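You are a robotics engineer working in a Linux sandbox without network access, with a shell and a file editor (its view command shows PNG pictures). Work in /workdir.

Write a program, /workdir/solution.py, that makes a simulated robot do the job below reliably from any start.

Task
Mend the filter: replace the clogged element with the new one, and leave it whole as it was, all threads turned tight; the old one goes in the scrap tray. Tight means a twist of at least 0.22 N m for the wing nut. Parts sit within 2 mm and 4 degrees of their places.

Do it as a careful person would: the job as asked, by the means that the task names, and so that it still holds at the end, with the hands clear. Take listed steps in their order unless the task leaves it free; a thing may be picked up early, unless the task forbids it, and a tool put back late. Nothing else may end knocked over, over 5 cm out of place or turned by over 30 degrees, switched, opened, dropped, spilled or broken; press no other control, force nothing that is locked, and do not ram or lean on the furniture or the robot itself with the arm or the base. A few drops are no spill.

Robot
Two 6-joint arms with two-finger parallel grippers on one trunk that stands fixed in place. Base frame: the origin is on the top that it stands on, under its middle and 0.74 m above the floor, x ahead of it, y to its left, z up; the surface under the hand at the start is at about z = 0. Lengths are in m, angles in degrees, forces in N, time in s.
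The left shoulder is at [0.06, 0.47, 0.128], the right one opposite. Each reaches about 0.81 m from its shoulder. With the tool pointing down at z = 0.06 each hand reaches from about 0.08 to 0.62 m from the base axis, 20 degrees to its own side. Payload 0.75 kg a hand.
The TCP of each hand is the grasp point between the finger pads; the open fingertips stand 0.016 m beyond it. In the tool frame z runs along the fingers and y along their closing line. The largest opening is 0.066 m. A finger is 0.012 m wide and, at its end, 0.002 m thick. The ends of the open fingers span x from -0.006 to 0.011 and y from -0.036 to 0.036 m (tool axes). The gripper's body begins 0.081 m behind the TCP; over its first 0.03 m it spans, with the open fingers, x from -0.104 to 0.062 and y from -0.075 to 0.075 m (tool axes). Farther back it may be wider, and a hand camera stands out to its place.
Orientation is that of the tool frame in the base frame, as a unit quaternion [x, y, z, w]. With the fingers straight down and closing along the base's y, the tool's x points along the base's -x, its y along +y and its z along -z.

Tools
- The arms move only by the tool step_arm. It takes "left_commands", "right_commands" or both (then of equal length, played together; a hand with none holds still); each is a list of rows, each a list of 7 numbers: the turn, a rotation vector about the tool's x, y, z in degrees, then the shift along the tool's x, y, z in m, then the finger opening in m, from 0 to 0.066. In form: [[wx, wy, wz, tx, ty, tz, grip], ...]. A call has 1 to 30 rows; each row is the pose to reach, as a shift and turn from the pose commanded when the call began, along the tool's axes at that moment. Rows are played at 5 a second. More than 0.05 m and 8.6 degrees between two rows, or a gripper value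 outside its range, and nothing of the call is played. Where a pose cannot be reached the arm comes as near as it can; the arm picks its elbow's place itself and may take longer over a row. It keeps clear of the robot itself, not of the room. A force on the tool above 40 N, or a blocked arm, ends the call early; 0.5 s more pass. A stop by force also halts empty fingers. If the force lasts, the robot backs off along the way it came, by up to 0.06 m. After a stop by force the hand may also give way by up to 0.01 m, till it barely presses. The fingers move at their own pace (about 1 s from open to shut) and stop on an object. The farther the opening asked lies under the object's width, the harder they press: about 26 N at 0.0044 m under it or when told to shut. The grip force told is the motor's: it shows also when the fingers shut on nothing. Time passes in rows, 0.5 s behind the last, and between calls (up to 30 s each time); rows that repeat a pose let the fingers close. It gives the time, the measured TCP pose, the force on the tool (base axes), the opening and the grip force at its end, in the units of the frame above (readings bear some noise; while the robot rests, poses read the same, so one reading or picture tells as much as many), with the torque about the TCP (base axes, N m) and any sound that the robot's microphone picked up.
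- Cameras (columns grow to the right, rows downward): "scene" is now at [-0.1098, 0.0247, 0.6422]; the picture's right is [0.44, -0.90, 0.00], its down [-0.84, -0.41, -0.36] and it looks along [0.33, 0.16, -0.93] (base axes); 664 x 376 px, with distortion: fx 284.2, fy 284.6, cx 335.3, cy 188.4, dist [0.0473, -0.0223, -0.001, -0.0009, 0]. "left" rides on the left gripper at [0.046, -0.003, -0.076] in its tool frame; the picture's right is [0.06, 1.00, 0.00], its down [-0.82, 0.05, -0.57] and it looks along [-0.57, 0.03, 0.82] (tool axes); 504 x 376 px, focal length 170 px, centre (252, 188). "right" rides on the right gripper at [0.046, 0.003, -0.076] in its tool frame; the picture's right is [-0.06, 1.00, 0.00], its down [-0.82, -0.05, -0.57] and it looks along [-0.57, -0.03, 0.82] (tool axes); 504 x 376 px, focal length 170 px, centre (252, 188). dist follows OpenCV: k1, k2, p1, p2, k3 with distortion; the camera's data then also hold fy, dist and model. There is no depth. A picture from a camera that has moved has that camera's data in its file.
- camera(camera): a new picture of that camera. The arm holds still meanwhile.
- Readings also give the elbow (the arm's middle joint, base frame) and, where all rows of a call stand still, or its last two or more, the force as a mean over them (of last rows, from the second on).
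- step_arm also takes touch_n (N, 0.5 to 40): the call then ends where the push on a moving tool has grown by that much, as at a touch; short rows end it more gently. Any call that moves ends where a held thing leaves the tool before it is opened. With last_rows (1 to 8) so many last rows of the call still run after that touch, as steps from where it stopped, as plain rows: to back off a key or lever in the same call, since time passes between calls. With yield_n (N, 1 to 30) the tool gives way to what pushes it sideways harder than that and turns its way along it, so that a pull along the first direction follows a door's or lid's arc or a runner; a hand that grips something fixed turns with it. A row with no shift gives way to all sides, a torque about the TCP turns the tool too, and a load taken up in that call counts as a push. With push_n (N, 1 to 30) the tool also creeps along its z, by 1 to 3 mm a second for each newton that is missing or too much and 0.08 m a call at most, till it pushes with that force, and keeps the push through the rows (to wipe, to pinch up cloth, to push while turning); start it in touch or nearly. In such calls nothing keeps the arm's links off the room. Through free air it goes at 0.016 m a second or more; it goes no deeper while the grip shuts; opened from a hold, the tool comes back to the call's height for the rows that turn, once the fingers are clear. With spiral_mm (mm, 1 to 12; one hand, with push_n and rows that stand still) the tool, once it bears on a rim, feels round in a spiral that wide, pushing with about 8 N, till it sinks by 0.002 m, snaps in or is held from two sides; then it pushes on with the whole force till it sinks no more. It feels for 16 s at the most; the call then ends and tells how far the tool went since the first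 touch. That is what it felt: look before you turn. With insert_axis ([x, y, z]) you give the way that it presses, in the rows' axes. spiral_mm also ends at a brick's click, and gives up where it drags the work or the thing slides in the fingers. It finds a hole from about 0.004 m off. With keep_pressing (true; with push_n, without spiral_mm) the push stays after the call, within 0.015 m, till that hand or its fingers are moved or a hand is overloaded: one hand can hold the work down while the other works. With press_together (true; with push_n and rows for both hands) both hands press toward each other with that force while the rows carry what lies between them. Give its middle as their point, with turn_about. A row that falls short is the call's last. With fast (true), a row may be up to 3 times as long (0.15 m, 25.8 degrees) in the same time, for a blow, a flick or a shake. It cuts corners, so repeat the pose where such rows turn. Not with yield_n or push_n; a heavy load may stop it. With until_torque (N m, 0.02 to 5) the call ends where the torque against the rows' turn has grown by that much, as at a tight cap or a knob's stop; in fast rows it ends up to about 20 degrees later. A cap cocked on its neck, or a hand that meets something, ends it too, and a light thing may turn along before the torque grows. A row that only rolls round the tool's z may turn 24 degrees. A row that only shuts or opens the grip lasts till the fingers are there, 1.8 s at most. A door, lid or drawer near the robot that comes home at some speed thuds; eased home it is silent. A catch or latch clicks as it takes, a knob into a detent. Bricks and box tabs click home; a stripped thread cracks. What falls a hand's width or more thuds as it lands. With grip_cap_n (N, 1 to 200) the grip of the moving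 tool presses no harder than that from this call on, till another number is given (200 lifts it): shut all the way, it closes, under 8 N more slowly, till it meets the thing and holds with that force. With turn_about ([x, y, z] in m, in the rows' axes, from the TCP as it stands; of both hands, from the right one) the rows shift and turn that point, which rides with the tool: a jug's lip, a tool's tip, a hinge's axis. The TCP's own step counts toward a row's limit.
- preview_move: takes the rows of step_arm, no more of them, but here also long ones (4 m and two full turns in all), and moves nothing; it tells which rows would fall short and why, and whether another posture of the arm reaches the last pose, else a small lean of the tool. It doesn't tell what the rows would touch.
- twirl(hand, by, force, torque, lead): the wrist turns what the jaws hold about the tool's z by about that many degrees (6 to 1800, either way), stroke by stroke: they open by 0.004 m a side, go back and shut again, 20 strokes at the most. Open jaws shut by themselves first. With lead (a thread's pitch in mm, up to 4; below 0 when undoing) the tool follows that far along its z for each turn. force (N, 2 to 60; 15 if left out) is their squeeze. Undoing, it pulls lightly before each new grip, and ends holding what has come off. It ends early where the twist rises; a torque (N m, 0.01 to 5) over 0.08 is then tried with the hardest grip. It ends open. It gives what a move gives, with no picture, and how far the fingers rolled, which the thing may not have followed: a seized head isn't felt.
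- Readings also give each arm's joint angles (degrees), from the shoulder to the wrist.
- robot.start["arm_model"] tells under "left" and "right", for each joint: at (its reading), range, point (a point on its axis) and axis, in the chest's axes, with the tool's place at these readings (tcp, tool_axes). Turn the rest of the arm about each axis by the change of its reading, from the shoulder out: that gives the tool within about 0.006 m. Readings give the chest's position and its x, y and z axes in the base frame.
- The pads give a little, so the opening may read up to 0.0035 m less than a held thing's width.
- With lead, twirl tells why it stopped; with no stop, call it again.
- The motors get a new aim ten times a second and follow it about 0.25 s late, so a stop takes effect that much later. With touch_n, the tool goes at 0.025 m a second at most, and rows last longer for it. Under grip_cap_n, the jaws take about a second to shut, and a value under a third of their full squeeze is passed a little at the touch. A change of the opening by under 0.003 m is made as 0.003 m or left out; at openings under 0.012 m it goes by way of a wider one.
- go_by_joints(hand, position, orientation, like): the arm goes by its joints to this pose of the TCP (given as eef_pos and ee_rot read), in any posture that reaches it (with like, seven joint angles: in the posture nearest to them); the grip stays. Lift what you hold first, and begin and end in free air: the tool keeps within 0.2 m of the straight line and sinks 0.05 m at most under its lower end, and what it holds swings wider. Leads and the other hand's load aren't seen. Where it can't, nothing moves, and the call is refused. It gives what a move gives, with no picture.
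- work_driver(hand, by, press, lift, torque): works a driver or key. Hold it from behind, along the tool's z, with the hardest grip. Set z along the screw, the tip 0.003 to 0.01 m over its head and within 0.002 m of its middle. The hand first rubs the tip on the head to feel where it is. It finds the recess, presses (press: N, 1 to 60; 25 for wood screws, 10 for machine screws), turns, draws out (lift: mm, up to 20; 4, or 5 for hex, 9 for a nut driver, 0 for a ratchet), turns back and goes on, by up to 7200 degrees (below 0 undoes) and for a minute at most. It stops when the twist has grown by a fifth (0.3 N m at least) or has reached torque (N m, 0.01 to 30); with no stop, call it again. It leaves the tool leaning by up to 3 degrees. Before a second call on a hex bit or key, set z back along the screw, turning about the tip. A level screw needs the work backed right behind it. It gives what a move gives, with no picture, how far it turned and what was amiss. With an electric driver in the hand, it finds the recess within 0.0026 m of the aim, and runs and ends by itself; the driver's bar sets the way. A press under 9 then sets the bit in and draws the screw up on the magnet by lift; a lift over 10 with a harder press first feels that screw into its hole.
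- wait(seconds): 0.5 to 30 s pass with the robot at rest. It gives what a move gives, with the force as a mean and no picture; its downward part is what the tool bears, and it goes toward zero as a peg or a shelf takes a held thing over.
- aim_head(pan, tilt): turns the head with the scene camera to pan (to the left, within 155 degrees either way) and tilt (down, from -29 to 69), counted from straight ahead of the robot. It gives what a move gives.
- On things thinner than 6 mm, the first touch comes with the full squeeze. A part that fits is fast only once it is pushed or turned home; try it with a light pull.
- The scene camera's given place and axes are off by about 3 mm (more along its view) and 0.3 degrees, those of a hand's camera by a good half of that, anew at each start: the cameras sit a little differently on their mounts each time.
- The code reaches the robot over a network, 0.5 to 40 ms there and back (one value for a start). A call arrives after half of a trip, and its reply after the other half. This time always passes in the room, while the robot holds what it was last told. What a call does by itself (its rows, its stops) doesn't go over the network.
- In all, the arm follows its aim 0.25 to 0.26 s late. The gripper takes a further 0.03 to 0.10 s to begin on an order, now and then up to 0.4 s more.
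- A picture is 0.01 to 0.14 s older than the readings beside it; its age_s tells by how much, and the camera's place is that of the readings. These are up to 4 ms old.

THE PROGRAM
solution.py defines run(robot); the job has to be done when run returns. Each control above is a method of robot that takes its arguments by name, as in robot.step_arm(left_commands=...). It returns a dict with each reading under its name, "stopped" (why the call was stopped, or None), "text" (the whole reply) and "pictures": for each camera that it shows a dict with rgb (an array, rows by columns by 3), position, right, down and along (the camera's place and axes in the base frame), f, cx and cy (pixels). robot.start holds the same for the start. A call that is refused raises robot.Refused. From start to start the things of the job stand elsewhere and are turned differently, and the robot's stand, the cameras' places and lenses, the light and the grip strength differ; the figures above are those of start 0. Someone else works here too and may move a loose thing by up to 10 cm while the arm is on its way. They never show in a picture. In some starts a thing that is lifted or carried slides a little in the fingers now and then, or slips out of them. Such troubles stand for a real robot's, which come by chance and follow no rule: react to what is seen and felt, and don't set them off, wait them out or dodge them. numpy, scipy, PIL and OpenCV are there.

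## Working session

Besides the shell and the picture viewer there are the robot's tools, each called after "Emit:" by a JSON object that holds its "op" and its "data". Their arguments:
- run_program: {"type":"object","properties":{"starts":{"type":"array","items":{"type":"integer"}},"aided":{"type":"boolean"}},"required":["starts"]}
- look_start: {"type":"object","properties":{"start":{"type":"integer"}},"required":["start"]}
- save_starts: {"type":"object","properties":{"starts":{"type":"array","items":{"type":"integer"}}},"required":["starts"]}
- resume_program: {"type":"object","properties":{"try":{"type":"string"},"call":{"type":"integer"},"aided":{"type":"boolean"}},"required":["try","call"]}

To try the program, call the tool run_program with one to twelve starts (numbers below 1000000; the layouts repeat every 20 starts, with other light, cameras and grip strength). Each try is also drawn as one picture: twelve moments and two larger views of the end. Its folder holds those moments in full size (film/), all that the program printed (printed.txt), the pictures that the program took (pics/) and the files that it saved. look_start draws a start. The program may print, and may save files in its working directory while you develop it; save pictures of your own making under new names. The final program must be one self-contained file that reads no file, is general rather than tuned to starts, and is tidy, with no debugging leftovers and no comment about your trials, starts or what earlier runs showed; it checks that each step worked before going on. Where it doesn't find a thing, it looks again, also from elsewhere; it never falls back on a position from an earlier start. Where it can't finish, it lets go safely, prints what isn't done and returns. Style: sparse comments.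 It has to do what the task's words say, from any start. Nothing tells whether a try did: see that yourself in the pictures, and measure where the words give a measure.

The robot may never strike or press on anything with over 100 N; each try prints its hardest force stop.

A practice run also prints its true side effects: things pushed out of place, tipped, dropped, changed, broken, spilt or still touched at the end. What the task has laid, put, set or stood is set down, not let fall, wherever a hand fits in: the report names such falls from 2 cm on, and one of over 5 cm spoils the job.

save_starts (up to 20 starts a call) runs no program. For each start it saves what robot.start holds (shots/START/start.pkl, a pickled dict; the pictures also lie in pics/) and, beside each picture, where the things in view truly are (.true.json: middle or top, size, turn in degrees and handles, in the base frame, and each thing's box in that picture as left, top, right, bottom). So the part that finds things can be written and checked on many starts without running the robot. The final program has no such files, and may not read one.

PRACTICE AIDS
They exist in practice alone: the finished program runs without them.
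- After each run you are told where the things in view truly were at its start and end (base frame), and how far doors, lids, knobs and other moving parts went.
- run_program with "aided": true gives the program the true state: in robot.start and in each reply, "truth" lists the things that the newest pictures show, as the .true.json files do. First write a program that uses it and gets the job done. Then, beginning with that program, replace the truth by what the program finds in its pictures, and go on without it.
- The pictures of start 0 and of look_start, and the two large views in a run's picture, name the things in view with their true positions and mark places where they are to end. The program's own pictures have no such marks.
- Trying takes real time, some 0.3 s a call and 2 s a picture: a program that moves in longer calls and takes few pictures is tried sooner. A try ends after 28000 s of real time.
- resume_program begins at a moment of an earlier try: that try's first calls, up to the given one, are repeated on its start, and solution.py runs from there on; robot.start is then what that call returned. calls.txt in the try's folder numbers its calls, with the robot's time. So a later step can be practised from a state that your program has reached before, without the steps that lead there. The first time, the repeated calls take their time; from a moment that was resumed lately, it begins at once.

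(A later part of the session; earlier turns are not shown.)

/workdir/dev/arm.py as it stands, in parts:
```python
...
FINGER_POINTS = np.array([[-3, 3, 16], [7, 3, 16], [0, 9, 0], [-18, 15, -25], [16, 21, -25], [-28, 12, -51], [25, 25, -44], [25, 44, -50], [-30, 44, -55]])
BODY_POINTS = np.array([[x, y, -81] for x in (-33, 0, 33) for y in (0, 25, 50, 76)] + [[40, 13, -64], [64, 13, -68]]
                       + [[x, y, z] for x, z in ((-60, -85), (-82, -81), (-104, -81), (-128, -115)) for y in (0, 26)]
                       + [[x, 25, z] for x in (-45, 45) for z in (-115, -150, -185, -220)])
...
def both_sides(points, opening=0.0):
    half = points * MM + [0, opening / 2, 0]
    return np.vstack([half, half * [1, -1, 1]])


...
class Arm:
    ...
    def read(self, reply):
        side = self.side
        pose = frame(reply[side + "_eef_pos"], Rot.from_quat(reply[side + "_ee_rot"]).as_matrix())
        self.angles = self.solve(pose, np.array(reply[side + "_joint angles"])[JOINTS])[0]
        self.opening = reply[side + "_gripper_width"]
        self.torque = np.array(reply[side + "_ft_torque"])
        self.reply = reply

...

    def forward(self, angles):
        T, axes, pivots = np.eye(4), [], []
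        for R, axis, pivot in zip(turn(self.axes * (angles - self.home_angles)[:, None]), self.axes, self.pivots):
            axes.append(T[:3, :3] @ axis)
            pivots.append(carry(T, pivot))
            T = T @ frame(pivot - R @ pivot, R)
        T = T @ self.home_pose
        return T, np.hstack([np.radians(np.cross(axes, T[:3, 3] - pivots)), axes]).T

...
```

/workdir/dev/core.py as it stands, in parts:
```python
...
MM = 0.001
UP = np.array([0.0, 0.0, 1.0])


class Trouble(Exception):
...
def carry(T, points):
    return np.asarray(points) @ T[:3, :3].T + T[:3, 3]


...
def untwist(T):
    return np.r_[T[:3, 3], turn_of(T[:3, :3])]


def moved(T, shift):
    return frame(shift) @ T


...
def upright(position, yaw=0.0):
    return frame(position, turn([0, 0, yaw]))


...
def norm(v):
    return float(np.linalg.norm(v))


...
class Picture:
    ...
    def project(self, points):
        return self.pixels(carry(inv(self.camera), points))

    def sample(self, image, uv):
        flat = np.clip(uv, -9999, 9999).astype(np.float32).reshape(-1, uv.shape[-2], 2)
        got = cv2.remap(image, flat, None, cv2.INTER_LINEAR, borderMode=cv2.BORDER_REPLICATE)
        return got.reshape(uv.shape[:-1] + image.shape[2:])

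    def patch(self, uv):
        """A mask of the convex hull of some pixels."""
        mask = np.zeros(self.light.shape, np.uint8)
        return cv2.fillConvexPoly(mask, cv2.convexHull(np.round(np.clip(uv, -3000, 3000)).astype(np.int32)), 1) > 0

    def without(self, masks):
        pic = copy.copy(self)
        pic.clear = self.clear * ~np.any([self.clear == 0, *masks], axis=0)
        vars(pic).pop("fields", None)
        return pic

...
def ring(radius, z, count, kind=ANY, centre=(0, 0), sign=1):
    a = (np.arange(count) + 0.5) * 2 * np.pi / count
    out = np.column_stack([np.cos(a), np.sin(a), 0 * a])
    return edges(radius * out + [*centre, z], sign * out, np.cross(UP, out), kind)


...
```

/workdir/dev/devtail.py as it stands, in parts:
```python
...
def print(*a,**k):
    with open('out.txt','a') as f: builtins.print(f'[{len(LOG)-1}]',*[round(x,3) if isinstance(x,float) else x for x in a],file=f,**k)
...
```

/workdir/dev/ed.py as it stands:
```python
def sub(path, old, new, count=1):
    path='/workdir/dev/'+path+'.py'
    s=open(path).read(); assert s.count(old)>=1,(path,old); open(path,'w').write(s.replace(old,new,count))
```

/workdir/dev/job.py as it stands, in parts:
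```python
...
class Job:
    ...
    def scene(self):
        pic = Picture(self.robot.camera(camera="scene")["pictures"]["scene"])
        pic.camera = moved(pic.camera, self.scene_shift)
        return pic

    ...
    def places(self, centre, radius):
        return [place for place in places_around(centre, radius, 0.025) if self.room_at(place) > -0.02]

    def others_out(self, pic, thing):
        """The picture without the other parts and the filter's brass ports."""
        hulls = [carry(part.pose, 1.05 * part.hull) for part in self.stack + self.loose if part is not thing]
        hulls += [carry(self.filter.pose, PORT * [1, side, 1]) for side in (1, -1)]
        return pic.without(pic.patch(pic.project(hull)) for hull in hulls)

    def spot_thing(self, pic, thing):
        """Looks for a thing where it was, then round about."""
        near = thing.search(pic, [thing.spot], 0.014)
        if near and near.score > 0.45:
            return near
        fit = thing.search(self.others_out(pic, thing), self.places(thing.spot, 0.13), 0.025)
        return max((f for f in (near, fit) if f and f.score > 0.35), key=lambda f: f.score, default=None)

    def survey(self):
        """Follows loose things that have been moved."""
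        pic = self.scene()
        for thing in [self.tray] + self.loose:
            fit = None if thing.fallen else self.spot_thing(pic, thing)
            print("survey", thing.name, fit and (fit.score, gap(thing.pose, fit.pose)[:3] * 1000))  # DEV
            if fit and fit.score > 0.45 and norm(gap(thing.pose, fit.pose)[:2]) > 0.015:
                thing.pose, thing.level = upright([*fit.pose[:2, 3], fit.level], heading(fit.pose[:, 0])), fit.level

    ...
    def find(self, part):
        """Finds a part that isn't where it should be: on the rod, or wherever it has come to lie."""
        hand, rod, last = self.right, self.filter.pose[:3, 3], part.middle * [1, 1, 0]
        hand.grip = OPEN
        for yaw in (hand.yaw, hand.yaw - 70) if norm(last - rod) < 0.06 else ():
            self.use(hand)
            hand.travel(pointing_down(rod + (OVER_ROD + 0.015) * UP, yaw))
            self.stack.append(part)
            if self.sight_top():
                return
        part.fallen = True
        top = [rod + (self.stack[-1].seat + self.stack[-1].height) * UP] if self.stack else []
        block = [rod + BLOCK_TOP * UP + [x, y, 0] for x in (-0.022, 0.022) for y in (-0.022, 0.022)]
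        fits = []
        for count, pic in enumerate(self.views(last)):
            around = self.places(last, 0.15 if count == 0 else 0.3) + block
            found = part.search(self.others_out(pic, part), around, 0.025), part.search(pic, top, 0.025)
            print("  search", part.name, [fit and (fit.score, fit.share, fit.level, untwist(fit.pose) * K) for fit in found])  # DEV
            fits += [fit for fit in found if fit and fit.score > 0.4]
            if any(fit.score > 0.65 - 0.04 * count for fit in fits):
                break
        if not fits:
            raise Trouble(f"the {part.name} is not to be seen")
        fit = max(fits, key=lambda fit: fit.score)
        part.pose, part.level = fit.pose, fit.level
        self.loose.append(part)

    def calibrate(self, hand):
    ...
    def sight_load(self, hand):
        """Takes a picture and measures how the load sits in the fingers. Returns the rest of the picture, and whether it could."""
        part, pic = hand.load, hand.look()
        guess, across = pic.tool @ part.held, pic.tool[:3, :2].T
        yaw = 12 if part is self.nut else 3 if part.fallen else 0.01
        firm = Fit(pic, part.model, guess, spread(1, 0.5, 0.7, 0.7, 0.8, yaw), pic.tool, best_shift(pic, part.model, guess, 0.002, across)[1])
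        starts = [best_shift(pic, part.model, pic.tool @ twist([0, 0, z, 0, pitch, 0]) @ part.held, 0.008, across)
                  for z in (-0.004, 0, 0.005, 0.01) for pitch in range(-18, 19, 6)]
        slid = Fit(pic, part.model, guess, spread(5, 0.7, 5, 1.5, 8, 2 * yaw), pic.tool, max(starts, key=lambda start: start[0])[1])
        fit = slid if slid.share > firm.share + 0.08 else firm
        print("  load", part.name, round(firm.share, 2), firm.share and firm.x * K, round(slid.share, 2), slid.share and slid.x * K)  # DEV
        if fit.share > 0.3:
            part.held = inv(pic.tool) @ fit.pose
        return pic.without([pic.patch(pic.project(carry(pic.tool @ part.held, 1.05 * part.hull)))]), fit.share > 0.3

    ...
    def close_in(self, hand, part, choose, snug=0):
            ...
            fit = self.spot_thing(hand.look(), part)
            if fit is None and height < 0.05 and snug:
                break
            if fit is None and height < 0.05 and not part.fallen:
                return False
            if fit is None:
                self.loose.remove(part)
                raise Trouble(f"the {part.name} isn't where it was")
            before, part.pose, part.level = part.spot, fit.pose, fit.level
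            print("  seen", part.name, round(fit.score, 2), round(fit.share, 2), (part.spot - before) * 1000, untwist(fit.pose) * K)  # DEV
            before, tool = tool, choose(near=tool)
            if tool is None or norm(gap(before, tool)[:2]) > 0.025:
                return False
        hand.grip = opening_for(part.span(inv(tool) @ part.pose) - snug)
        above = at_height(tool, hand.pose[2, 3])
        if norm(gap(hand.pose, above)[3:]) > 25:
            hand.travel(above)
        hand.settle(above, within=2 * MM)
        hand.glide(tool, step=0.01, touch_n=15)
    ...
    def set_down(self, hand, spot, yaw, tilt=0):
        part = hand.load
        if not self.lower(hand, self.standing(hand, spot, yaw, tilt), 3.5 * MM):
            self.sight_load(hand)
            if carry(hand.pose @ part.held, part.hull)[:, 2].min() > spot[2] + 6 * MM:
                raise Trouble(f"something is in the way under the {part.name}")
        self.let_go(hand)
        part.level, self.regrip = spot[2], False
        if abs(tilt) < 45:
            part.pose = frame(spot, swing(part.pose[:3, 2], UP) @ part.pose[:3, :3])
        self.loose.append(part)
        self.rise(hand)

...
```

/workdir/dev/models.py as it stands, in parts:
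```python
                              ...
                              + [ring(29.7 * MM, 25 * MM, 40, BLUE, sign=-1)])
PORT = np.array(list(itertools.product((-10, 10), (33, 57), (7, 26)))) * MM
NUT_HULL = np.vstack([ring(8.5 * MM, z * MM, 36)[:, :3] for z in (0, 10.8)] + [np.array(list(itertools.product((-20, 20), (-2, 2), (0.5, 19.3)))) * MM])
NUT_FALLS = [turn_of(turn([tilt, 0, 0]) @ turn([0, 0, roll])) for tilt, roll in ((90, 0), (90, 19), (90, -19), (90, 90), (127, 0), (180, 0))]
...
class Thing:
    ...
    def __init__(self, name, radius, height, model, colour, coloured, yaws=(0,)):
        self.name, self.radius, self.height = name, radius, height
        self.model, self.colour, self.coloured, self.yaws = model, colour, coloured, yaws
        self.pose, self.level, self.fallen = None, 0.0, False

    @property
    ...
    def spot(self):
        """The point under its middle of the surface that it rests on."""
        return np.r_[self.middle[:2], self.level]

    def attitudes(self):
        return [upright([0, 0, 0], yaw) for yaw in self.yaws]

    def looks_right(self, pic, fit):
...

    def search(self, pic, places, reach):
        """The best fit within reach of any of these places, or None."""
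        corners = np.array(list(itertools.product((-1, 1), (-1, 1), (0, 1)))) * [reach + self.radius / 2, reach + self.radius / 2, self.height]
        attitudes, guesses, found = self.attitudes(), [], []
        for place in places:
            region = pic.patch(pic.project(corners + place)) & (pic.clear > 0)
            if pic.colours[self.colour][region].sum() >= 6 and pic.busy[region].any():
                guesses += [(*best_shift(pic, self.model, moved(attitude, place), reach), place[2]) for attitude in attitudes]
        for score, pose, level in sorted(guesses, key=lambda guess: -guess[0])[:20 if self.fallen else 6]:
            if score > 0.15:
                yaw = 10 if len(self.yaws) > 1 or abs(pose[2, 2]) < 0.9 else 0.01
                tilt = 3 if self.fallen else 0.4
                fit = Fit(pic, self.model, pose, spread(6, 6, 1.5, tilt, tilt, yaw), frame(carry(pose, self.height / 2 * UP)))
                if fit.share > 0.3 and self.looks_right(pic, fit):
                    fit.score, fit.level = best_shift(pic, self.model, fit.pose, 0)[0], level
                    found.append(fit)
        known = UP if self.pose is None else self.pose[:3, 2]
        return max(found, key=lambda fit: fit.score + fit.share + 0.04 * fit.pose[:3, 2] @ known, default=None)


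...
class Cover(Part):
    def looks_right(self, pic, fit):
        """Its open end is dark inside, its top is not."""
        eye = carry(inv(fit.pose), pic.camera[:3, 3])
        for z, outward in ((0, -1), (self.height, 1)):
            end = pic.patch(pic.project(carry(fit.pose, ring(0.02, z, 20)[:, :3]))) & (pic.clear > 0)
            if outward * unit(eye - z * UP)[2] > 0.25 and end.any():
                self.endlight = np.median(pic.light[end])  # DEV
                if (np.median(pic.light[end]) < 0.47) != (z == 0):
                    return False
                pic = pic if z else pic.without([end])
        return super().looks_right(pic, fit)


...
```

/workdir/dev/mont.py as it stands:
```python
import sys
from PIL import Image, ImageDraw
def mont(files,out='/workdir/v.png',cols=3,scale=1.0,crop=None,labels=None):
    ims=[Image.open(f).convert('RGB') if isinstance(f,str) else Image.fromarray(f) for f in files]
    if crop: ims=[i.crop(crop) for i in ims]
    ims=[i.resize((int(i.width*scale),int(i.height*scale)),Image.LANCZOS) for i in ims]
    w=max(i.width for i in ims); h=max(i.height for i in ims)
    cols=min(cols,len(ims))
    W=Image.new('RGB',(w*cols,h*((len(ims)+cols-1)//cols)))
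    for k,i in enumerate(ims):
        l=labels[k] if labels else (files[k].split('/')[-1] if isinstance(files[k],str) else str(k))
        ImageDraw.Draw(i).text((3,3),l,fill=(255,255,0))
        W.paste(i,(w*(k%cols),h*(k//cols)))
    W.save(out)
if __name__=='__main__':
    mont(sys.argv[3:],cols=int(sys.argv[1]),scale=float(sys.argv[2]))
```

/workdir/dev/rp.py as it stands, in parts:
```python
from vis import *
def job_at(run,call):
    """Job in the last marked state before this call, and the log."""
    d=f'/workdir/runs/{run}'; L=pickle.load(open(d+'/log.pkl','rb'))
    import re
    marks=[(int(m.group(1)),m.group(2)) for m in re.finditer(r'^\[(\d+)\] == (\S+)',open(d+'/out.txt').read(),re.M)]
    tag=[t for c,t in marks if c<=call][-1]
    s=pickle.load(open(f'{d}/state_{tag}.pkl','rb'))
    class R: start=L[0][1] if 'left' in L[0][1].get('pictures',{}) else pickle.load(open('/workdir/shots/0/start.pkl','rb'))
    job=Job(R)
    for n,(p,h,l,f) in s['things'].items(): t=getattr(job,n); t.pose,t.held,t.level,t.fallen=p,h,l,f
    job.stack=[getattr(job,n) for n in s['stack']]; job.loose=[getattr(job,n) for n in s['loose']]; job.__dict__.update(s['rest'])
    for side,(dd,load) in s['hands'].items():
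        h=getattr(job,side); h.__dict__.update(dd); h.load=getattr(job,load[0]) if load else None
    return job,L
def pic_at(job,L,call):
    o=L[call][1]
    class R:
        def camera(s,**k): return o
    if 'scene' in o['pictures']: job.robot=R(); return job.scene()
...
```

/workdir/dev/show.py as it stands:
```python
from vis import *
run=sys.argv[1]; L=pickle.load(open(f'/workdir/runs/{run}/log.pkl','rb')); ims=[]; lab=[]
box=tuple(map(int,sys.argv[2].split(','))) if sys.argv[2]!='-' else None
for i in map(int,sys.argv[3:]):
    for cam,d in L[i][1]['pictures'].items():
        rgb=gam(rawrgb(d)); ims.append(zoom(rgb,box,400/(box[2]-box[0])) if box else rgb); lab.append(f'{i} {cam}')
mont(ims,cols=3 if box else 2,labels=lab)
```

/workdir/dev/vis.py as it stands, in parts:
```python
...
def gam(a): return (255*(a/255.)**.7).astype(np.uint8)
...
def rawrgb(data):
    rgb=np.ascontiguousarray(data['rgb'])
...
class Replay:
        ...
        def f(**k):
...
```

View /workdir/v.png

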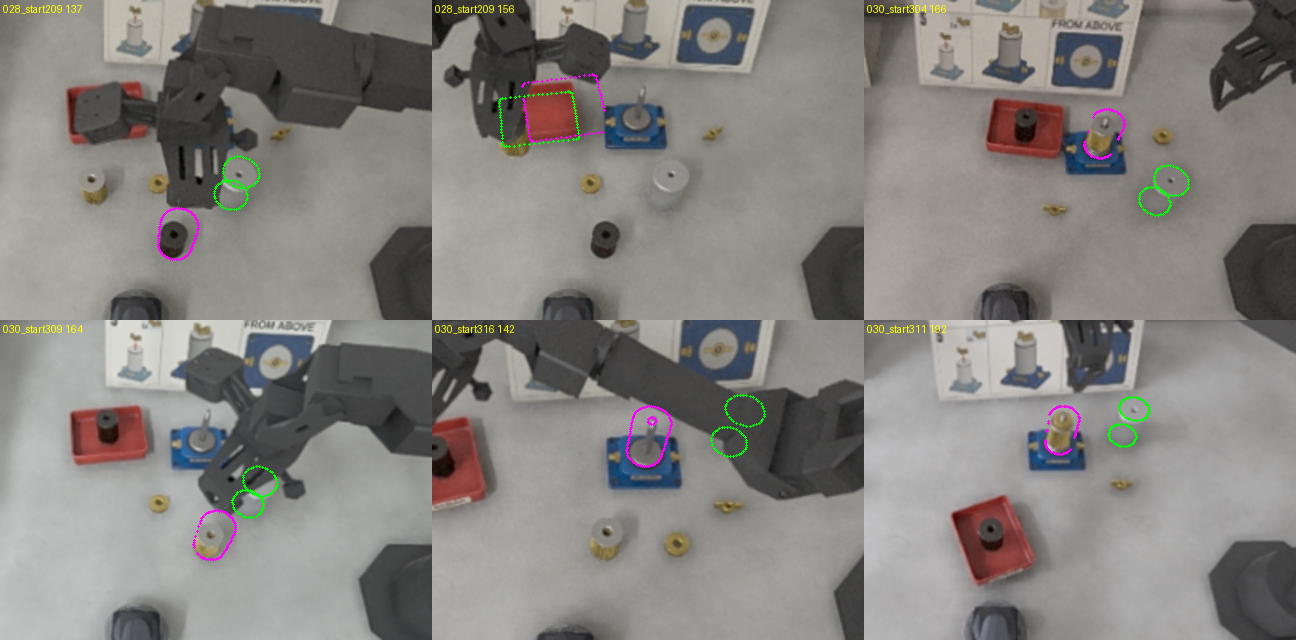

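```bash
cd /workdir && ./py - <<'EOF'
from ed import sub
sub('models','''    def search(self, pic, places, reach):
        """The best fit within reach of any of these places, or None."""''','''    def search(self, pic, places, reach, taken=()):
        """The best fit within reach of any of these places, or None. It can't be in the taken discs of the bench."""''')
sub('models','''        for score, pose, level in sorted(guesses, key=lambda guess: -guess[0])[:20 if self.fallen else 6]:
            if score > 0.15:
''','''        guesses = [(score, pose, level) for score, pose, level in guesses if level > 0.01
                   or all(norm((carry(pose, self.height / 2 * UP) - spot)[:2]) > radius for spot, radius in taken)]
        for score, pose, level in sorted(guesses, key=lambda guess: -guess[0])[:20 if self.fallen else 6]:
            if score > 0.15:
''')
sub('models','''        self.pose, self.level, self.fallen = None, 0.0, False
''','''        self.pose, self.level = None, 0.0
        self.fallen = self.sighted = False
''')
sub('models','''        corners = np.array(list(itertools.product((-1, 1), (-1, 1), (0, 1)))) * [reach + self.radius / 2, reach + self.radius / 2, self.height]
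''','''        corners = self.box(reach + self.radius / 2)
''')
sub('models','''    def attitudes(self):
        return [upright([0, 0, 0], yaw) for yaw in self.yaws]
''','''    def box(self, half_width):
        return (CUBE + UP) * [half_width, half_width, self.height / 2]

    def attitudes(self):
        return [upright([0, 0, 0], yaw) for yaw in self.yaws]
''')
sub('models','PORT = np.array(list(itertools.product((-10, 10), (33, 57), (7, 26)))) * MM','PORT = (CUBE * [10, 12, 9.5] + [0, 45, 16.5]) * MM')
sub('models','[np.array(list(itertools.product((-20, 20), (-2, 2), (0.5, 19.3)))) * MM])','[(CUBE * [20, 2, 9.4] + 9.9 * UP) * MM])')
sub('core','''UP = np.array([0.0, 0.0, 1.0])
''','''UP = np.array([0.0, 0.0, 1.0])
CUBE = np.array(list(itertools.product((-1.0, 1.0), repeat=3)))
''')
sub('core','''    def without(self, masks):
        pic = copy.copy(self)
        pic.clear = self.clear * ~np.any([self.clear == 0, *masks], axis=0)
''','''    def without(self, hulls):
        """A copy that shows nothing where these bodies are."""
        pic = copy.copy(self)
        pic.clear = self.clear * ~np.any([self.clear == 0] + [self.patch(self.project(hull)) for hull in hulls], axis=0)
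''')
sub('models','''            end = pic.patch(pic.project(carry(fit.pose, ring(0.02, z, 20)[:, :3]))) & (pic.clear > 0)
''','''            disc = carry(fit.pose, ring(0.02, z, 20)[:, :3])
            end = pic.patch(pic.project(disc)) & (pic.clear > 0)
''')
sub('models','pic.without([end])','pic.without([disc])')
sub('arm','''    def forward(self, angles):''','''    def hulls(self):
        """Bodies that hold the upper arm, the forearm and the hand."""
        joints = [joint + 0.045 * CUBE for joint in (self.shoulder, self.reply[self.side + "_elbow"], carry(self.pose, -0.2 * UP))]
        hand = carry(self.pose, np.vstack([both_sides(BODY_POINTS), both_sides(FINGER_POINTS, self.opening)]))
        return [np.vstack(joints[:2]), np.vstack(joints[1:]), hand]

    def forward(self, angles):''')
sub('job','''    def others_out(self, pic, thing):
        """The picture without the other parts and the filter's brass ports."""
        hulls = [carry(part.pose, 1.05 * part.hull) for part in self.stack + self.loose if part is not thing]
        hulls += [carry(self.filter.pose, PORT * [1, side, 1]) for side in (1, -1)]
        return pic.without(pic.patch(pic.project(hull)) for hull in hulls)
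''','''    def search_among(self, pic, thing, places):
        """Searches for a thing among the others, which could be taken for it, as could the filter's brass ports."""
        hulls = [carry(part.pose, 1.05 * part.hull) for part in self.stack + self.loose if part is not thing]
        hulls += [carry(self.filter.pose, PORT * [1, side, 1]) for side in (1, -1)]
        taken = [(self.filter.spot, 0.04)] + [(part.spot, 0.022) for part in self.loose if thing not in (part, self.tray)]
        return thing.search(pic.without(hulls), places, 0.025, taken)
''')
sub('job','fit = thing.search(self.others_out(pic, thing), self.places(thing.spot, 0.13), 0.025)','fit = self.search_among(pic, thing, self.places(thing.spot, 0.13))')
sub('job','found = part.search(self.others_out(pic, part), around, 0.025), part','found = self.search_among(pic, part, around), part')
sub('job','''        """Follows loose things that have been moved."""
        pic = self.scene()
        for thing in [self.tray] + self.loose:
            fit = None if thing.fallen else self.spot_thing(pic, thing)
''','''        """Follows loose things that have been moved, unless an arm hides them or a hand has seen them from close by."""
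        pic = self.scene().without(self.right.hulls() + self.left.hulls())
        for thing in [self.tray] + self.loose:
            shown = pic.sample(pic.clear, pic.project(carry(thing.pose, thing.box(0.6 * thing.radius)))).all()
            fit = self.spot_thing(pic, thing) if shown and not thing.fallen and not thing.sighted else None
''')
sub('job','''            before, part.pose, part.level = part.spot, fit.pose, fit.level
            print("  seen", part.name, round(fit.score, 2), round(fit.share, 2), (part.spot - before) * 1000, untwist(fit.pose) * K)  # DEV
''','''            before = part.spot  # DEV
            part.pose, part.level, part.sighted = fit.pose, fit.level, True
            print("  seen", part.name, round(fit.score, 2), round(fit.share, 2), (part.spot - before) * 1000, untwist(fit.pose) * K)  # DEV
''')
sub('job','''        part.level, self.regrip = spot[2], False
''','''        part.level, part.sighted, self.regrip = spot[2], False, False
''')
sub('job','''        part.pose, part.level = fit.pose, fit.level
        self.loose.append(part)
''','''        part.pose, part.level = fit.pose, fit.level
        self.loose.append(part)
''')
sub('job','pic.without([pic.patch(pic.project(carry(pic.tool @ part.held, 1.05 * part.hull)))])','pic.without([carry(pic.tool @ part.held, 1.05 * part.hull)])')
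EOF
grep -n "others_out\|without(" dev/core.py dev/models.py dev/arm.py dev/job.py | cut -c1-140
cat > dev/t11.py <<'EOF'
from rp import *
import re,vis,builtins
K=1; out=[]
vis.K=np.array([1000,1000,1000,1,1,1])
def one(run):
    res=[]
    txt=open(f'runs/{run}/out.txt').read()
    calls=sorted({int(c) for c in re.findall(r'^\[(\d+)\] survey',txt,re.M)})[:14]
    for c in calls:
        job,L=job_at(run,c); last=[x for n,x in L[:c] if 'right_eef_pos' in x][-1]
        for h in job.hands: h.read(last)
        if any(h.load for h in job.hands): pass
        pic_at(job,L,c)
        lines=[]; vis.print=lambda *a,**k: lines.append(a)
        before={t.name:t.spot for t in [job.tray]+job.loose}
        job.survey()
        for t in [job.tray]+job.loose:
            d=(t.spot-before[t.name])[:2]*1000; l=[a for a in lines if a[1]==t.name][0]
            res.append((t.name,l[2] is not None))
            if norm(d)>1: builtins.print(run,c,t.name,d,round(l[2][0],2),flush=True)
    return res
if __name__=='__main__':
    from multiprocessing import Pool
    runs=[os.path.basename(d) for d in sorted(glob.glob('runs/030_*'))]+['028_start209'] if (os:=__import__('os')) else 0
    R=sum(Pool(2).map(one,runs,1),[])
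    for n in {n for n,_ in R}: print(n,np.mean([s for m,s in R if m==n]))
EOF
time ./py dev/t11.py
```

```text
dev/core.py:135:    def without(self, hulls):
dev/models.py:251:                pic = pic if z else pic.without([disc])
dev/job.py:100:        return thing.search(pic.without(hulls), places, 0.025, taken)
dev/job.py:112:        pic = self.scene().without(self.right.hulls() + self.left.hulls())
dev/job.py:221:        return pic.without([carry(pic.tool @ part.held, 1.05 * part.hull)]), fit.share > 0.3
030_start304 185 cover [-117.33  -88.41] 0.53
Still running in the background as job /tmp/bash_jobs.1000/b27ecbc64653 (pid 7470).
```

```bash
cat /tmp/bash_jobs.1000/b27ecbc64653/stdout /tmp/bash_jobs.1000/b27ecbc64653/stderr; ps aux | grep t11 | head; free -m
```

```text
dev/core.py:135:    def without(self, hulls):
dev/models.py:251:                pic = pic if z else pic.without([disc])
dev/job.py:100:        return thing.search(pic.without(hulls), places, 0.025, taken)
dev/job.py:112:        pic = self.scene().without(self.right.hulls() + self.left.hulls())
dev/job.py:221:        return pic.without([carry(pic.tool @ part.held, 1.05 * part.hull)]), fit.share > 0.3
030_start304 185 cover [-117.33  -88.41] 0.53
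agent     7710  0.0  0.0   4320  2660 ?        S    13:29   0:00 grep t11
               total        used        free      shared  buff/cache   available
Mem:            3984        2170        1906          13          64        1814
Swap:              0           0           0
```

```bash
kill -- -$(cat /tmp/bash_jobs.1000/b27ecbc64653/pid); cd /workdir && ./py - <<'EOF'
s=open('dev/rp.py').read()
s=s.replace("def job_at(run,call):","@functools.lru_cache(1)\ndef log_of(run): return pickle.load(open(f'/workdir/runs/{run}/log.pkl','rb'))\ndef job_at(run,call):").replace("L=pickle.load(open(d+'/log.pkl','rb'))\n    import re","L=log_of(run)\n    import re")
open('dev/rp.py','w').write(s)
s=open('dev/t11.py').read()
s=s.replace("R=sum(Pool(2).map(one,runs,1),[])","R=sum([(one(r),__import__('gc').collect())[0] for r in runs],[])")
open('dev/t11.py','w').write(s)
EOF
du -sh runs; df -h /workdir | tail -1; time timeout 550 ./py dev/t11.py
```

```text
3.4G	runs
/dev/vda        252G  4.9G   77G   6% /
030_start304 185 cover [-117.33  -88.41] 0.53
028_start209 156 cover [ 84.45 -95.21] 0.6
real	9m10.146s
user	0m35.113s
sys	2m21.325s
```

```bash
ps aux --sort=-rss | head -4 | cut -c1-150; free -m; ls -la /workdir/runs/030_start311/log.pkl /workdir/runs/030_start301/log.pkl; cd /workdir; cat > dev/t12.py <<'EOF'
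from rp import *
import vis,builtins,resource
vis.K=np.array([1000,1000,1000,1,1,1]); ims=[]
for run,c in (('030_start312',139),('030_start309',164),('030_start311',192),('030_start316',142)):
    t0=time.time()
    job,L=job_at(run,c); last=[x for n,x in L[:c] if 'right_eef_pos' in x][-1]
    for h in job.hands: h.read(last)
    pic=pic_at(job,L,c).without(job.right.hulls()+job.left.hulls()); t1=time.time(); job.survey()
    builtins.print(run,t1-t0,time.time()-t1,resource.getrusage(0).ru_maxrss/1000)
    rgb=gam(rawrgb(pic.data)).copy(); rgb[pic.clear==0]=(rgb[pic.clear==0]*[1,.6,1]).astype(np.uint8); ims.append(rgb)
mont(ims,cols=2)
EOF
./py dev/t12.py
```

```text
USER       PID %CPU %MEM    VSZ   RSS TTY      STAT START   TIME COMMAND
root         1  0.4  0.3  66268 13600 ?        S<Ll 07:18   1:52 /process_api --firecracker-init --addr 0.0.0.0:2024 --max-ws-buffer-size 32768 --bloc
agent     7863  0.0  0.1   7112  4224 ?        R    13:38   0:00 ps aux --sort=-rss
               total        used        free      shared  buff/cache   available
Mem:            3984         265        3805          13          77        3719
Swap:              0           0           0
-rw-r--r-- 1 agent agent  34619806 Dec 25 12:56 /workdir/runs/030_start301/log.pkl
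-rw-r--r-- 1 agent agent 205137421 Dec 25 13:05 /workdir/runs/030_start311/log.pkl
survey scrap tray (0.7590959870889682, array([-0.1 , -0.6 ,  0.18]))
survey new element None
survey wing nut (0.6410575382983699, array([ 1.83, -0.21,  0.14]))
survey cover (0.43285655877332374, array([0.2 , 2.26, 0.13]))
survey collar (0.7599622636378546, array([ 0.16,  3.28, -0.23]))
survey clogged element (0.8460212084124811, array([ 4.54, -0.9 , -0.28]))
030_start312 0.11690020561218262 0.589038610458374 204.132
survey scrap tray (0.7828927697602505, array([-0.05, -0.09,  0.38]))
survey wing nut None
survey cover None
survey collar (0.7838692299376938, array([-2.87,  2.05, -0.11]))
survey clogged element (0.8129827766187039, array([ 2.46, -0.65, -0.09]))
survey new element (0.7017109052325279, array([-5.68,  3.96, -0.09]))
030_start309 0.11419486999511719 0.2074124813079834 236.4
survey scrap tray (0.7653262657422729, array([-0.06, -0.4 ,  0.28]))
survey wing nut (0.5554962544346617, array([-0.47,  0.78, -0.09]))
survey cover None
survey clogged element (0.8109084581246971, array([-0.1 , -0.85, -0.16]))
030_start311 0.2714524269104004 0.3754086494445801 431.62
survey scrap tray (0.7291200764962626, array([14.07,  3.58,  0.43]))
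survey new element (0.7441996140796096, array([0.11, 0.05, 0.  ]))
survey wing nut None
survey cover None
survey collar (0.7871552180978789, array([ 0.13,  1.44, -0.18]))
survey clogged element None
030_start316 0.09461426734924316 0.15590429306030273 462.972
```

View /workdir/v.png

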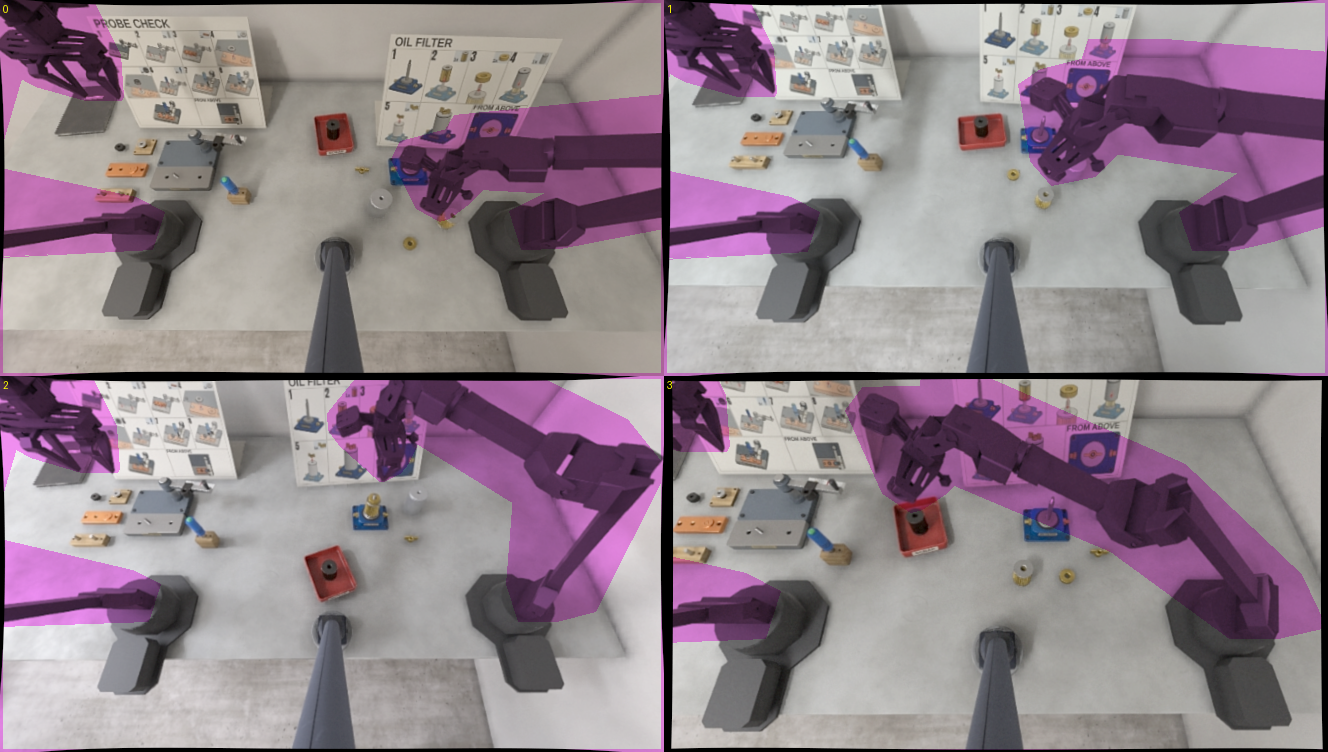

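```bash
cd /workdir && cat > dev/t13.py <<'EOF'
import t11,time,resource,gc,builtins,sys
for r in sys.argv[1:]:
    t=time.time(); t11.one(r); gc.collect(); builtins.print(r,round(time.time()-t,1),resource.getrusage(0).ru_maxrss//1000,flush=True)
EOF
(ulimit -v 3500000; timeout 200 ./py dev/t13.py 028_start209 030_start311 030_start312 030_start315 2>&1 | tail -20)
```

```text
028_start209 156 cover [ 84.45 -95.21] 0.6
028_start209 182 scrap tray [-5.45 25.96] 0.52
028_start209 202 scrap tray [-7.63 20.1 ] 0.81
028_start209 4.1 476
030_start311 5.4 1051
030_start312 4.9 1299
030_start315 2.7 1550
```

```bash
cd /workdir && ./py - <<'EOF'
from ed import sub
sub('job','''        if near and near.score > 0.45:
            return near
''','''        if near and near.score > 0.6:
            return near
''')
sub('job','''key=lambda f: f.score, default=None)

    def survey''','''key=lambda f: f.score + 0.1 * (f is near), default=None)

    def survey''')
EOF
cat > dev/t14.py <<'EOF'
from rp import *
import vis,builtins,resource
vis.K=1; vis.print=lambda *a,**k: None
job,L=job_at('030_start312',139); last=[x for n,x in L[:139] if 'right_eef_pos' in x][-1]
for h in job.hands: h.read(last)
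pic_at(job,L,139)
for i in range(60):
    job.survey()
    if i%20==19: builtins.print(i,resource.getrusage(0).ru_maxrss//1000)
EOF
./py dev/t14.py; for g in "028_start209 030_start301 030_start302 030_start304" "030_start306 030_start307 030_start309 030_start310" "030_start311 030_start312" "030_start315 030_start316 030_start318"; do timeout 130 ./py dev/t13.py $g; done
```

```text
19 845
39 1528
59 2212
028_start209 156 cover [ 84.45 -95.21] 0.6
028_start209 182 scrap tray [-8.21 46.82] 0.8
028_start209 202 scrap tray [-7.63 20.1 ] 0.81
028_start209 7.8 671
030_start301 4.8 986
030_start302 3.9 1325
030_start304 185 cover [-117.33  -88.41] 0.53
030_start304 3.9 1680
030_start306 2.4 419
030_start307 3.5 717
030_start309 5.0 1173
030_start310 3.2 1476
030_start311 7.9 868
030_start312 5.5 1199
030_start315 1.9 407
030_start316 3.5 714
030_start318 3.6 1007
```

```bash
cd /workdir && echo 306; W=170 ./o 030_start306 | grep -E "^\[1(0[5-9]|1[0-9]|2[0-9])\]"; echo 316;  W=170 ./o 030_start316 | grep -E "^\[(19[0-9]|2[0-4][0-9]|25[0-5])\]"
```

```text
306
[106] closed collar 0.033 0.033 [-1.14 -0.33 16.57]
[109] park collar [ 0.33 -0.26 0. ] 60.0 -0.0 -0.375
[110] sound: heard thud
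[111] load collar 0.66 [ 0.83 0.22 0.63 -0.09 0.28 -0. ] 0.89 [-0.21 0.03 2.61 -0.27 -1.22 -0. ]
[112] lowered [ 0.71 0.84 -1.49] [-1.9, -2.8, 14.1]
[118] on rod clogged element 0.29 0.31 [ 0.78 -2.89 41.33 0.11 0.12 -0. ]
[118] Trouble: the clogged element isn't to be seen on the rod.
[123] on rod clogged element 0.26 0.32 [ 1.17 -2.9 45.38 0.02 0.06 -0. ]
[125] on rod clogged element 0.27 0.14 [-1.29 1.04 33.38 -0.08 -0.09 -0. ]
[127] search clogged element [(0.724, 0.817, (0.0), ([ 314.64, -198.83, 0.45, -0.33, -0.57, -0. ])), None]
316
[191] closed cover 0.055 0.056 [-0.49 0.26 66.93]
[192] stop: row 5 : the held thing left the tool; the commanded pose is now the measured one
[193] Trouble: the cover slipped out of the fingers.
[198] search cover [(0.751, 0.649, (0.0), ([ 352.58, -258.76, 0.24, -0.78, 0.34, -0. ])), None]
[201] seen cover 0.73 0.62 [1.67 1.04 0. ] [ 354.07 -257.57 -1.47 -0.57 0.6 0. ]
[203] seen cover 0.74 0.72 [-0.1 -1.07 0. ] [ 354.13 -258.07 0.02 0.27 0.36 0. ]
[206] closed cover 0.055 0.056 [-0.78 0.3 66.87]
[209] load cover 0.74 [ 0.37 -0.03 -0.07 -0.15 0.56 0. ] 0.7 [ 0.33 -0.05 -0.07 -0.19 0.63 0. ]
[210] aimed [ -0.09 -0.55 120.93] [-0.58 0.16 -0.05]
[211] lowered [ 0.27 -0.08 -5.44] [-0.1, 2.1, 3.9]
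[212] lowered [-0.88 -0.32 -0.38] [-1.1, 0.2, 13.8]
[216] on rod cover 0.85 0.71 [ 0.57 0.02 27.08 -0.24 0.12 0. ]
[220] seen wing nut 0.79 0.93 [1.11 1.12 0. ] [ 231.73 -238.06 -0.17 -0.01 -0.02 87.29]
[222] seen wing nut 0.77 0.87 [ 0.4 -0.17 0. ] [ 232.11 -238.23 -0.06 0.03 0.02 87.48]
[225] closed wing nut 0.017 0.017 [-0.66 -0.84 16.65]
[228] load wing nut 0.82 [1.4 0.1 0.36 0.18 0.15 0.1 ] 0.82 [ 1.32 0.08 0.98 0.33 -0.27 0.06]
[235] Trouble: the right hand doesn't get to its place.
[238] park wing nut [ 0.25 -0.26 0. ] -254.999 0.0 0.369
[240] load wing nut 0.87 [ 0.14 0.03 0.01 0.27 -0.04 -0.09] 0.88 [ 0.62 0.11 -0.38 0.66 -1.62 0. ]
[242] lowered [-0.45 1.14 0.16] [2.9, 1.4, -1.2]
[248] seen wing nut 0.81 0.93 [0.29 3.01 0. ] [ 250.92 -256.16 -0.22 -0.07 -0.11 106.16]
[250] seen wing nut 0.78 0.87 [ 0.06 -0.19 0. ] [ 250.96 -256.36 -0.08 -0.01 -0.01 106.09]
[252] closed wing nut 0.017 0.017 [ 0.89 -0.54 16.7 ]
[255] load wing nut 0.82 [ 0.81 0.03 0.2 0.02 0.1 -0.08] 0.82 [ 1.24 0.09 -0.45 0.15 -0.12 0.11]
```

```bash
cd /workdir && cat > dev/t14.py <<'EOF'
from rp import *
import vis,builtins,resource,tracemalloc,gc
vis.K=1; vis.print=lambda *a,**k: None
job,L=job_at('030_start312',139); last=[x for n,x in L[:139] if 'right_eef_pos' in x][-1]
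for h in job.hands: h.read(last)
pic_at(job,L,139)
tracemalloc.start(3)
for i in range(6): job.survey()
gc.collect()
for s in tracemalloc.take_snapshot().statistics('traceback')[:4]: builtins.print(s.size//1000000,s.count,[(f.filename[-12:],f.lineno) for f in s.traceback])
builtins.print(cv2.__version__,np.__version__,resource.getrusage(0).ru_maxrss//1000)
for c in range(102,113):
    n,o=log_of('030_start306')[c]
    if 'right_eef_pos' in o: builtins.print(c,n,o['right_eef_pos'],o['right_gripper_width'],o['right_ft_force'],o['clock'],o.get('heard'))
for c in range(226,236):
    n,o=log_of('030_start316')[c]
    if 'right_eef_pos' in o: builtins.print(c,n,o['right_eef_pos'],o['right_joint angles'],o['right_ft_force'],len(o['args'].get('right_commands',[])),o['stopped'])
EOF
./py dev/t14.py; ./py dev/show.py 030_start306 - 103 109 111 118
```

```text
119 141 [('/dev/core.py', 291), ('functools.py', 1025), ('/dev/core.py', 166)]
35 13 [('/dev/core.py', 158), ('functools.py', 1025), ('/dev/core.py', 154)]
17 18 [('r/dev/job.py', 50), ('/dev/core.py', 115), ('base_impl.py', 733)]
5 18 [('r/dev/job.py', 112), ('r/dev/job.py', 50), ('/dev/core.py', 114)]
4.12.0 2.3.5 370
102 step_arm [0.213, -0.2214, 0.2144] 0.066 [0.5, -0.2, -5.3] 166.4 None
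103 step_arm [0.3113, -0.1177, 0.1515] 0.066 [0.0, 1.4, 3.3] 169.4 None
105 step_arm [0.3103, -0.1195, 0.1086] 0.066 [-1.3, 0.4, 2.4] 172.1 None
106 step_arm [0.3107, -0.1199, 0.1083] 0.0326 [-2.0, -1.3, 2.4] 173.8 None
107 step_arm [0.3112, -0.1196, 0.1431] 0.0326 [-0.7, -0.1, -6.3] 175.9 None
108 step_arm [0.3113, -0.12, 0.211] 0.0326 [-1.7, -2.6, -6.2] 177.8 None
110 step_arm [0.332, -0.2599, 0.0443] 0.0326 [1.4, -0.3, 2.3] 182.1 thud
112 step_arm [0.3314, -0.2582, 0.0189] 0.0326 [-1.9, -2.8, 14.1] 184.9 None
226 step_arm [0.2256, -0.2402, 0.214] [51.1, -14.4, 0.0, 108.2, 4.4, 86.2, -37.1] [-0.3, 0.5, -4.8] 11 None
227 step_arm [0.3084, -0.1213, 0.1545] [52.4, 14.5, 0.0, 85.0, 4.7, 80.8, -40.1] [0.8, 0.9, 4.1] 12 None
229 step_arm [0.3081, -0.1209, 0.1433] [52.4, 15.1, 0.0, 86.4, 4.8, 79.1, -40.1] [0.8, 1.9, 3.3] 7 None
230 step_arm [0.31, -0.1214, 0.1428] [52.4, 15.1, 0.0, 86.4, 4.4, 78.8, -40.1] [1.6, 2.0, 3.1] 3 None
231 step_arm [0.3086, -0.1206, 0.1425] [52.4, 15.1, 0.0, 86.5, 4.9, 78.8, -40.1] [2.1, 3.2, 2.7] 3 None
232 step_arm [0.3096, -0.1213, 0.1416] [52.4, 15.1, 0.0, 86.7, 4.4, 78.5, -40.1] [3.3, 2.6, 2.7] 3 None
233 step_arm [0.3095, -0.1214, 0.1414] [52.4, 15.2, 0.0, 86.7, 4.4, 78.5, -40.1] [1.7, 2.2, 2.6] 3 None
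234 step_arm [0.3083, -0.1207, 0.1413] [52.4, 15.2, 0.0, 86.7, 4.9, 78.6, -40.1] [-1.9, -2.2, 0.0] 3 None
235 step_arm [0.3093, -0.1202, 0.1403] [52.3, 15.2, 0.0, 86.9, 4.8, 78.1, -40.1] [2.9, 4.2, 2.4] 3 None
```

View /workdir/v.png

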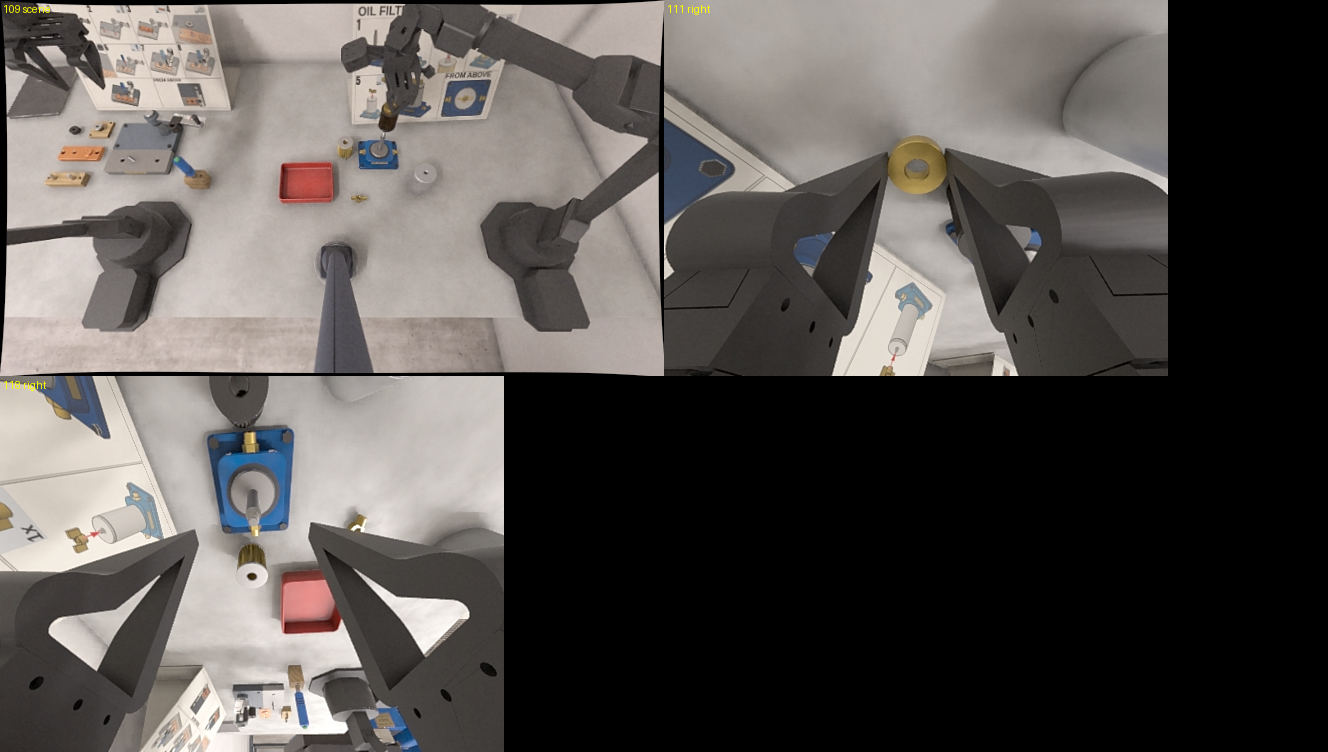

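```bash
cd /workdir && cat > dev/t14.py <<'EOF'
from rp import *
import vis,builtins,gc
vis.K=1; vis.print=lambda *a,**k: None
job,L=job_at('030_start312',139); last=[x for n,x in L[:139] if 'right_eef_pos' in x][-1]
for h in job.hands: h.read(last)
pic_at(job,L,139)
for i in range(3): job.survey()
gc.collect()
P=[o for o in gc.get_objects() if isinstance(o,Picture)]; builtins.print(len(P))
o=P[0]
for k in range(3):
    R=[r for r in gc.get_referrers(o) if r is not P and r is not globals()]
    builtins.print([(type(r).__name__,str(r)[:130]) for r in R][:4])
    if not R: break
    o=R[0]; del R
EOF
./py dev/t14.py; for d in runs/028_* runs/029_* runs/030_*; do echo -n "$(basename $d) "; grep -E "on rod collar|closed collar|load collar" $d/out.txt | head -3 | sed -E 's/^\[[0-9]+\] +//; s/ +/ /g; s/\[ /[/g; s/on rod collar [^[]*\[[^ ]+ [^ ]+ ([^ ]+).*/z \1/; s/closed collar ([^ ]+) [^[]*\[[^ ]+ [^ ]+ ([^] ]+).*/w \1 held \2/; s/load collar ([^ ]+) \[[^ ]+ [^ ]+ ([^ ]+)[^]]*\] ([^ ]+) \[[^ ]+ [^ ]+ ([^ ]+).*/firm \1 \2 slid \3 \4/' | tr '\n' ' '; echo; done
```

```text
6
[('Fit', '<vis.Fit object at 0x7fb45c7dcc90>'), ('Fit', '<vis.Fit object at 0x7fb45c7dcbb0>'), ('Fit', '<vis.Fit object at 0x7fb45c7dc590>'), ('Fit', '<vis.Fit object at 0x7fb45c7dc4b0>')]
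[('list', '[<vis.Fit object at 0x7fb460cacad0>, <vis.Fit object at 0x7fb460dad310>, <vis.Fit object at 0x7fb460dad450>, <vis.Fit object at 0x')]
[('dict', "{'__name__': 'rp', '__doc__': None, '__package__': '', '__loader__': <_frozen_importlib_external.SourceFileLoader object at 0x7fb4"), ('dict', '{\'__name__\': \'vis\', \'__doc__\': "Replaces the filter\'s clogged element with the new one.", \'__package__\': \'\', \'__loader__\': <_froze')]
028_start13 z 90.3 w 0.033 held 17.96 firm 0.63 0.92 slid 0.8 2.84 
028_start200 z 90.16 w 0.033 held 19.46 firm 0.67 0.75 slid 0.84 2.84 
028_start209 z 89.86 w 0.033 held 16.26 firm 0.76 0.88 slid 0.81 2.34 
028_start214 z 89.91 w 0.033 held 17.06 firm 0.57 0.55 slid 0.85 3.02 
029_start13 z 89.95 w 0.033 held 18.21 firm 0.68 0.84 slid 0.8 2.21 
029_start200 z 91.7 w 0.033 held 19.84 firm 0.41 0.11 slid 0.79 3.89 
029_start214 z 90.16 w 0.033 held 17.41 firm 0.53 0.32 slid 0.76 2.82 
030_start301 z 90. w 0.033 held 15.74 firm 0.56 0.61 slid 0.8 3.93 
030_start302 z 92.01 w 0.033 held 17.67 firm 0.32 0.05 slid 0.79 5.14 
030_start304 z 90.38 w 0.033 held 16.92 w 0.033 held 16.4 
030_start306 z 90.23 w 0.033 held 16.57 firm 0.66 0.63 slid 0.89 2.61 
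030_start307 z 92.43 w 0.033 held 19.43 firm 0.43 0.26 slid 0.75 4.39 
030_start309 z 89.72 w 0.033 held 15.73 firm 0.59 0.37 slid 0.84 2.08 
030_start310 z 90.47 w 0.033 held 16.11 firm 0.59 0.57 slid 0.82 2.39 
030_start311 z 89.31 w 0.033 held 17.92 firm 0.59 0.25 slid 0.87 2.53 
030_start312 z 90.04 w 0.033 held 17.86 firm 0.7 0.52 slid 0.81 2.21 
030_start315 z 89.9 w 0.033 held 17.36 firm 0.82 1.24 slid 0.82 2.19 
030_start316 z 89.79 w 0.032 held 16.92 firm 0.68 0.6 slid 0.8 2.93 
030_start318 z 90.07 w 0.033 held 16.69 firm 0.54 1.14 slid 0.82 3.21 
```

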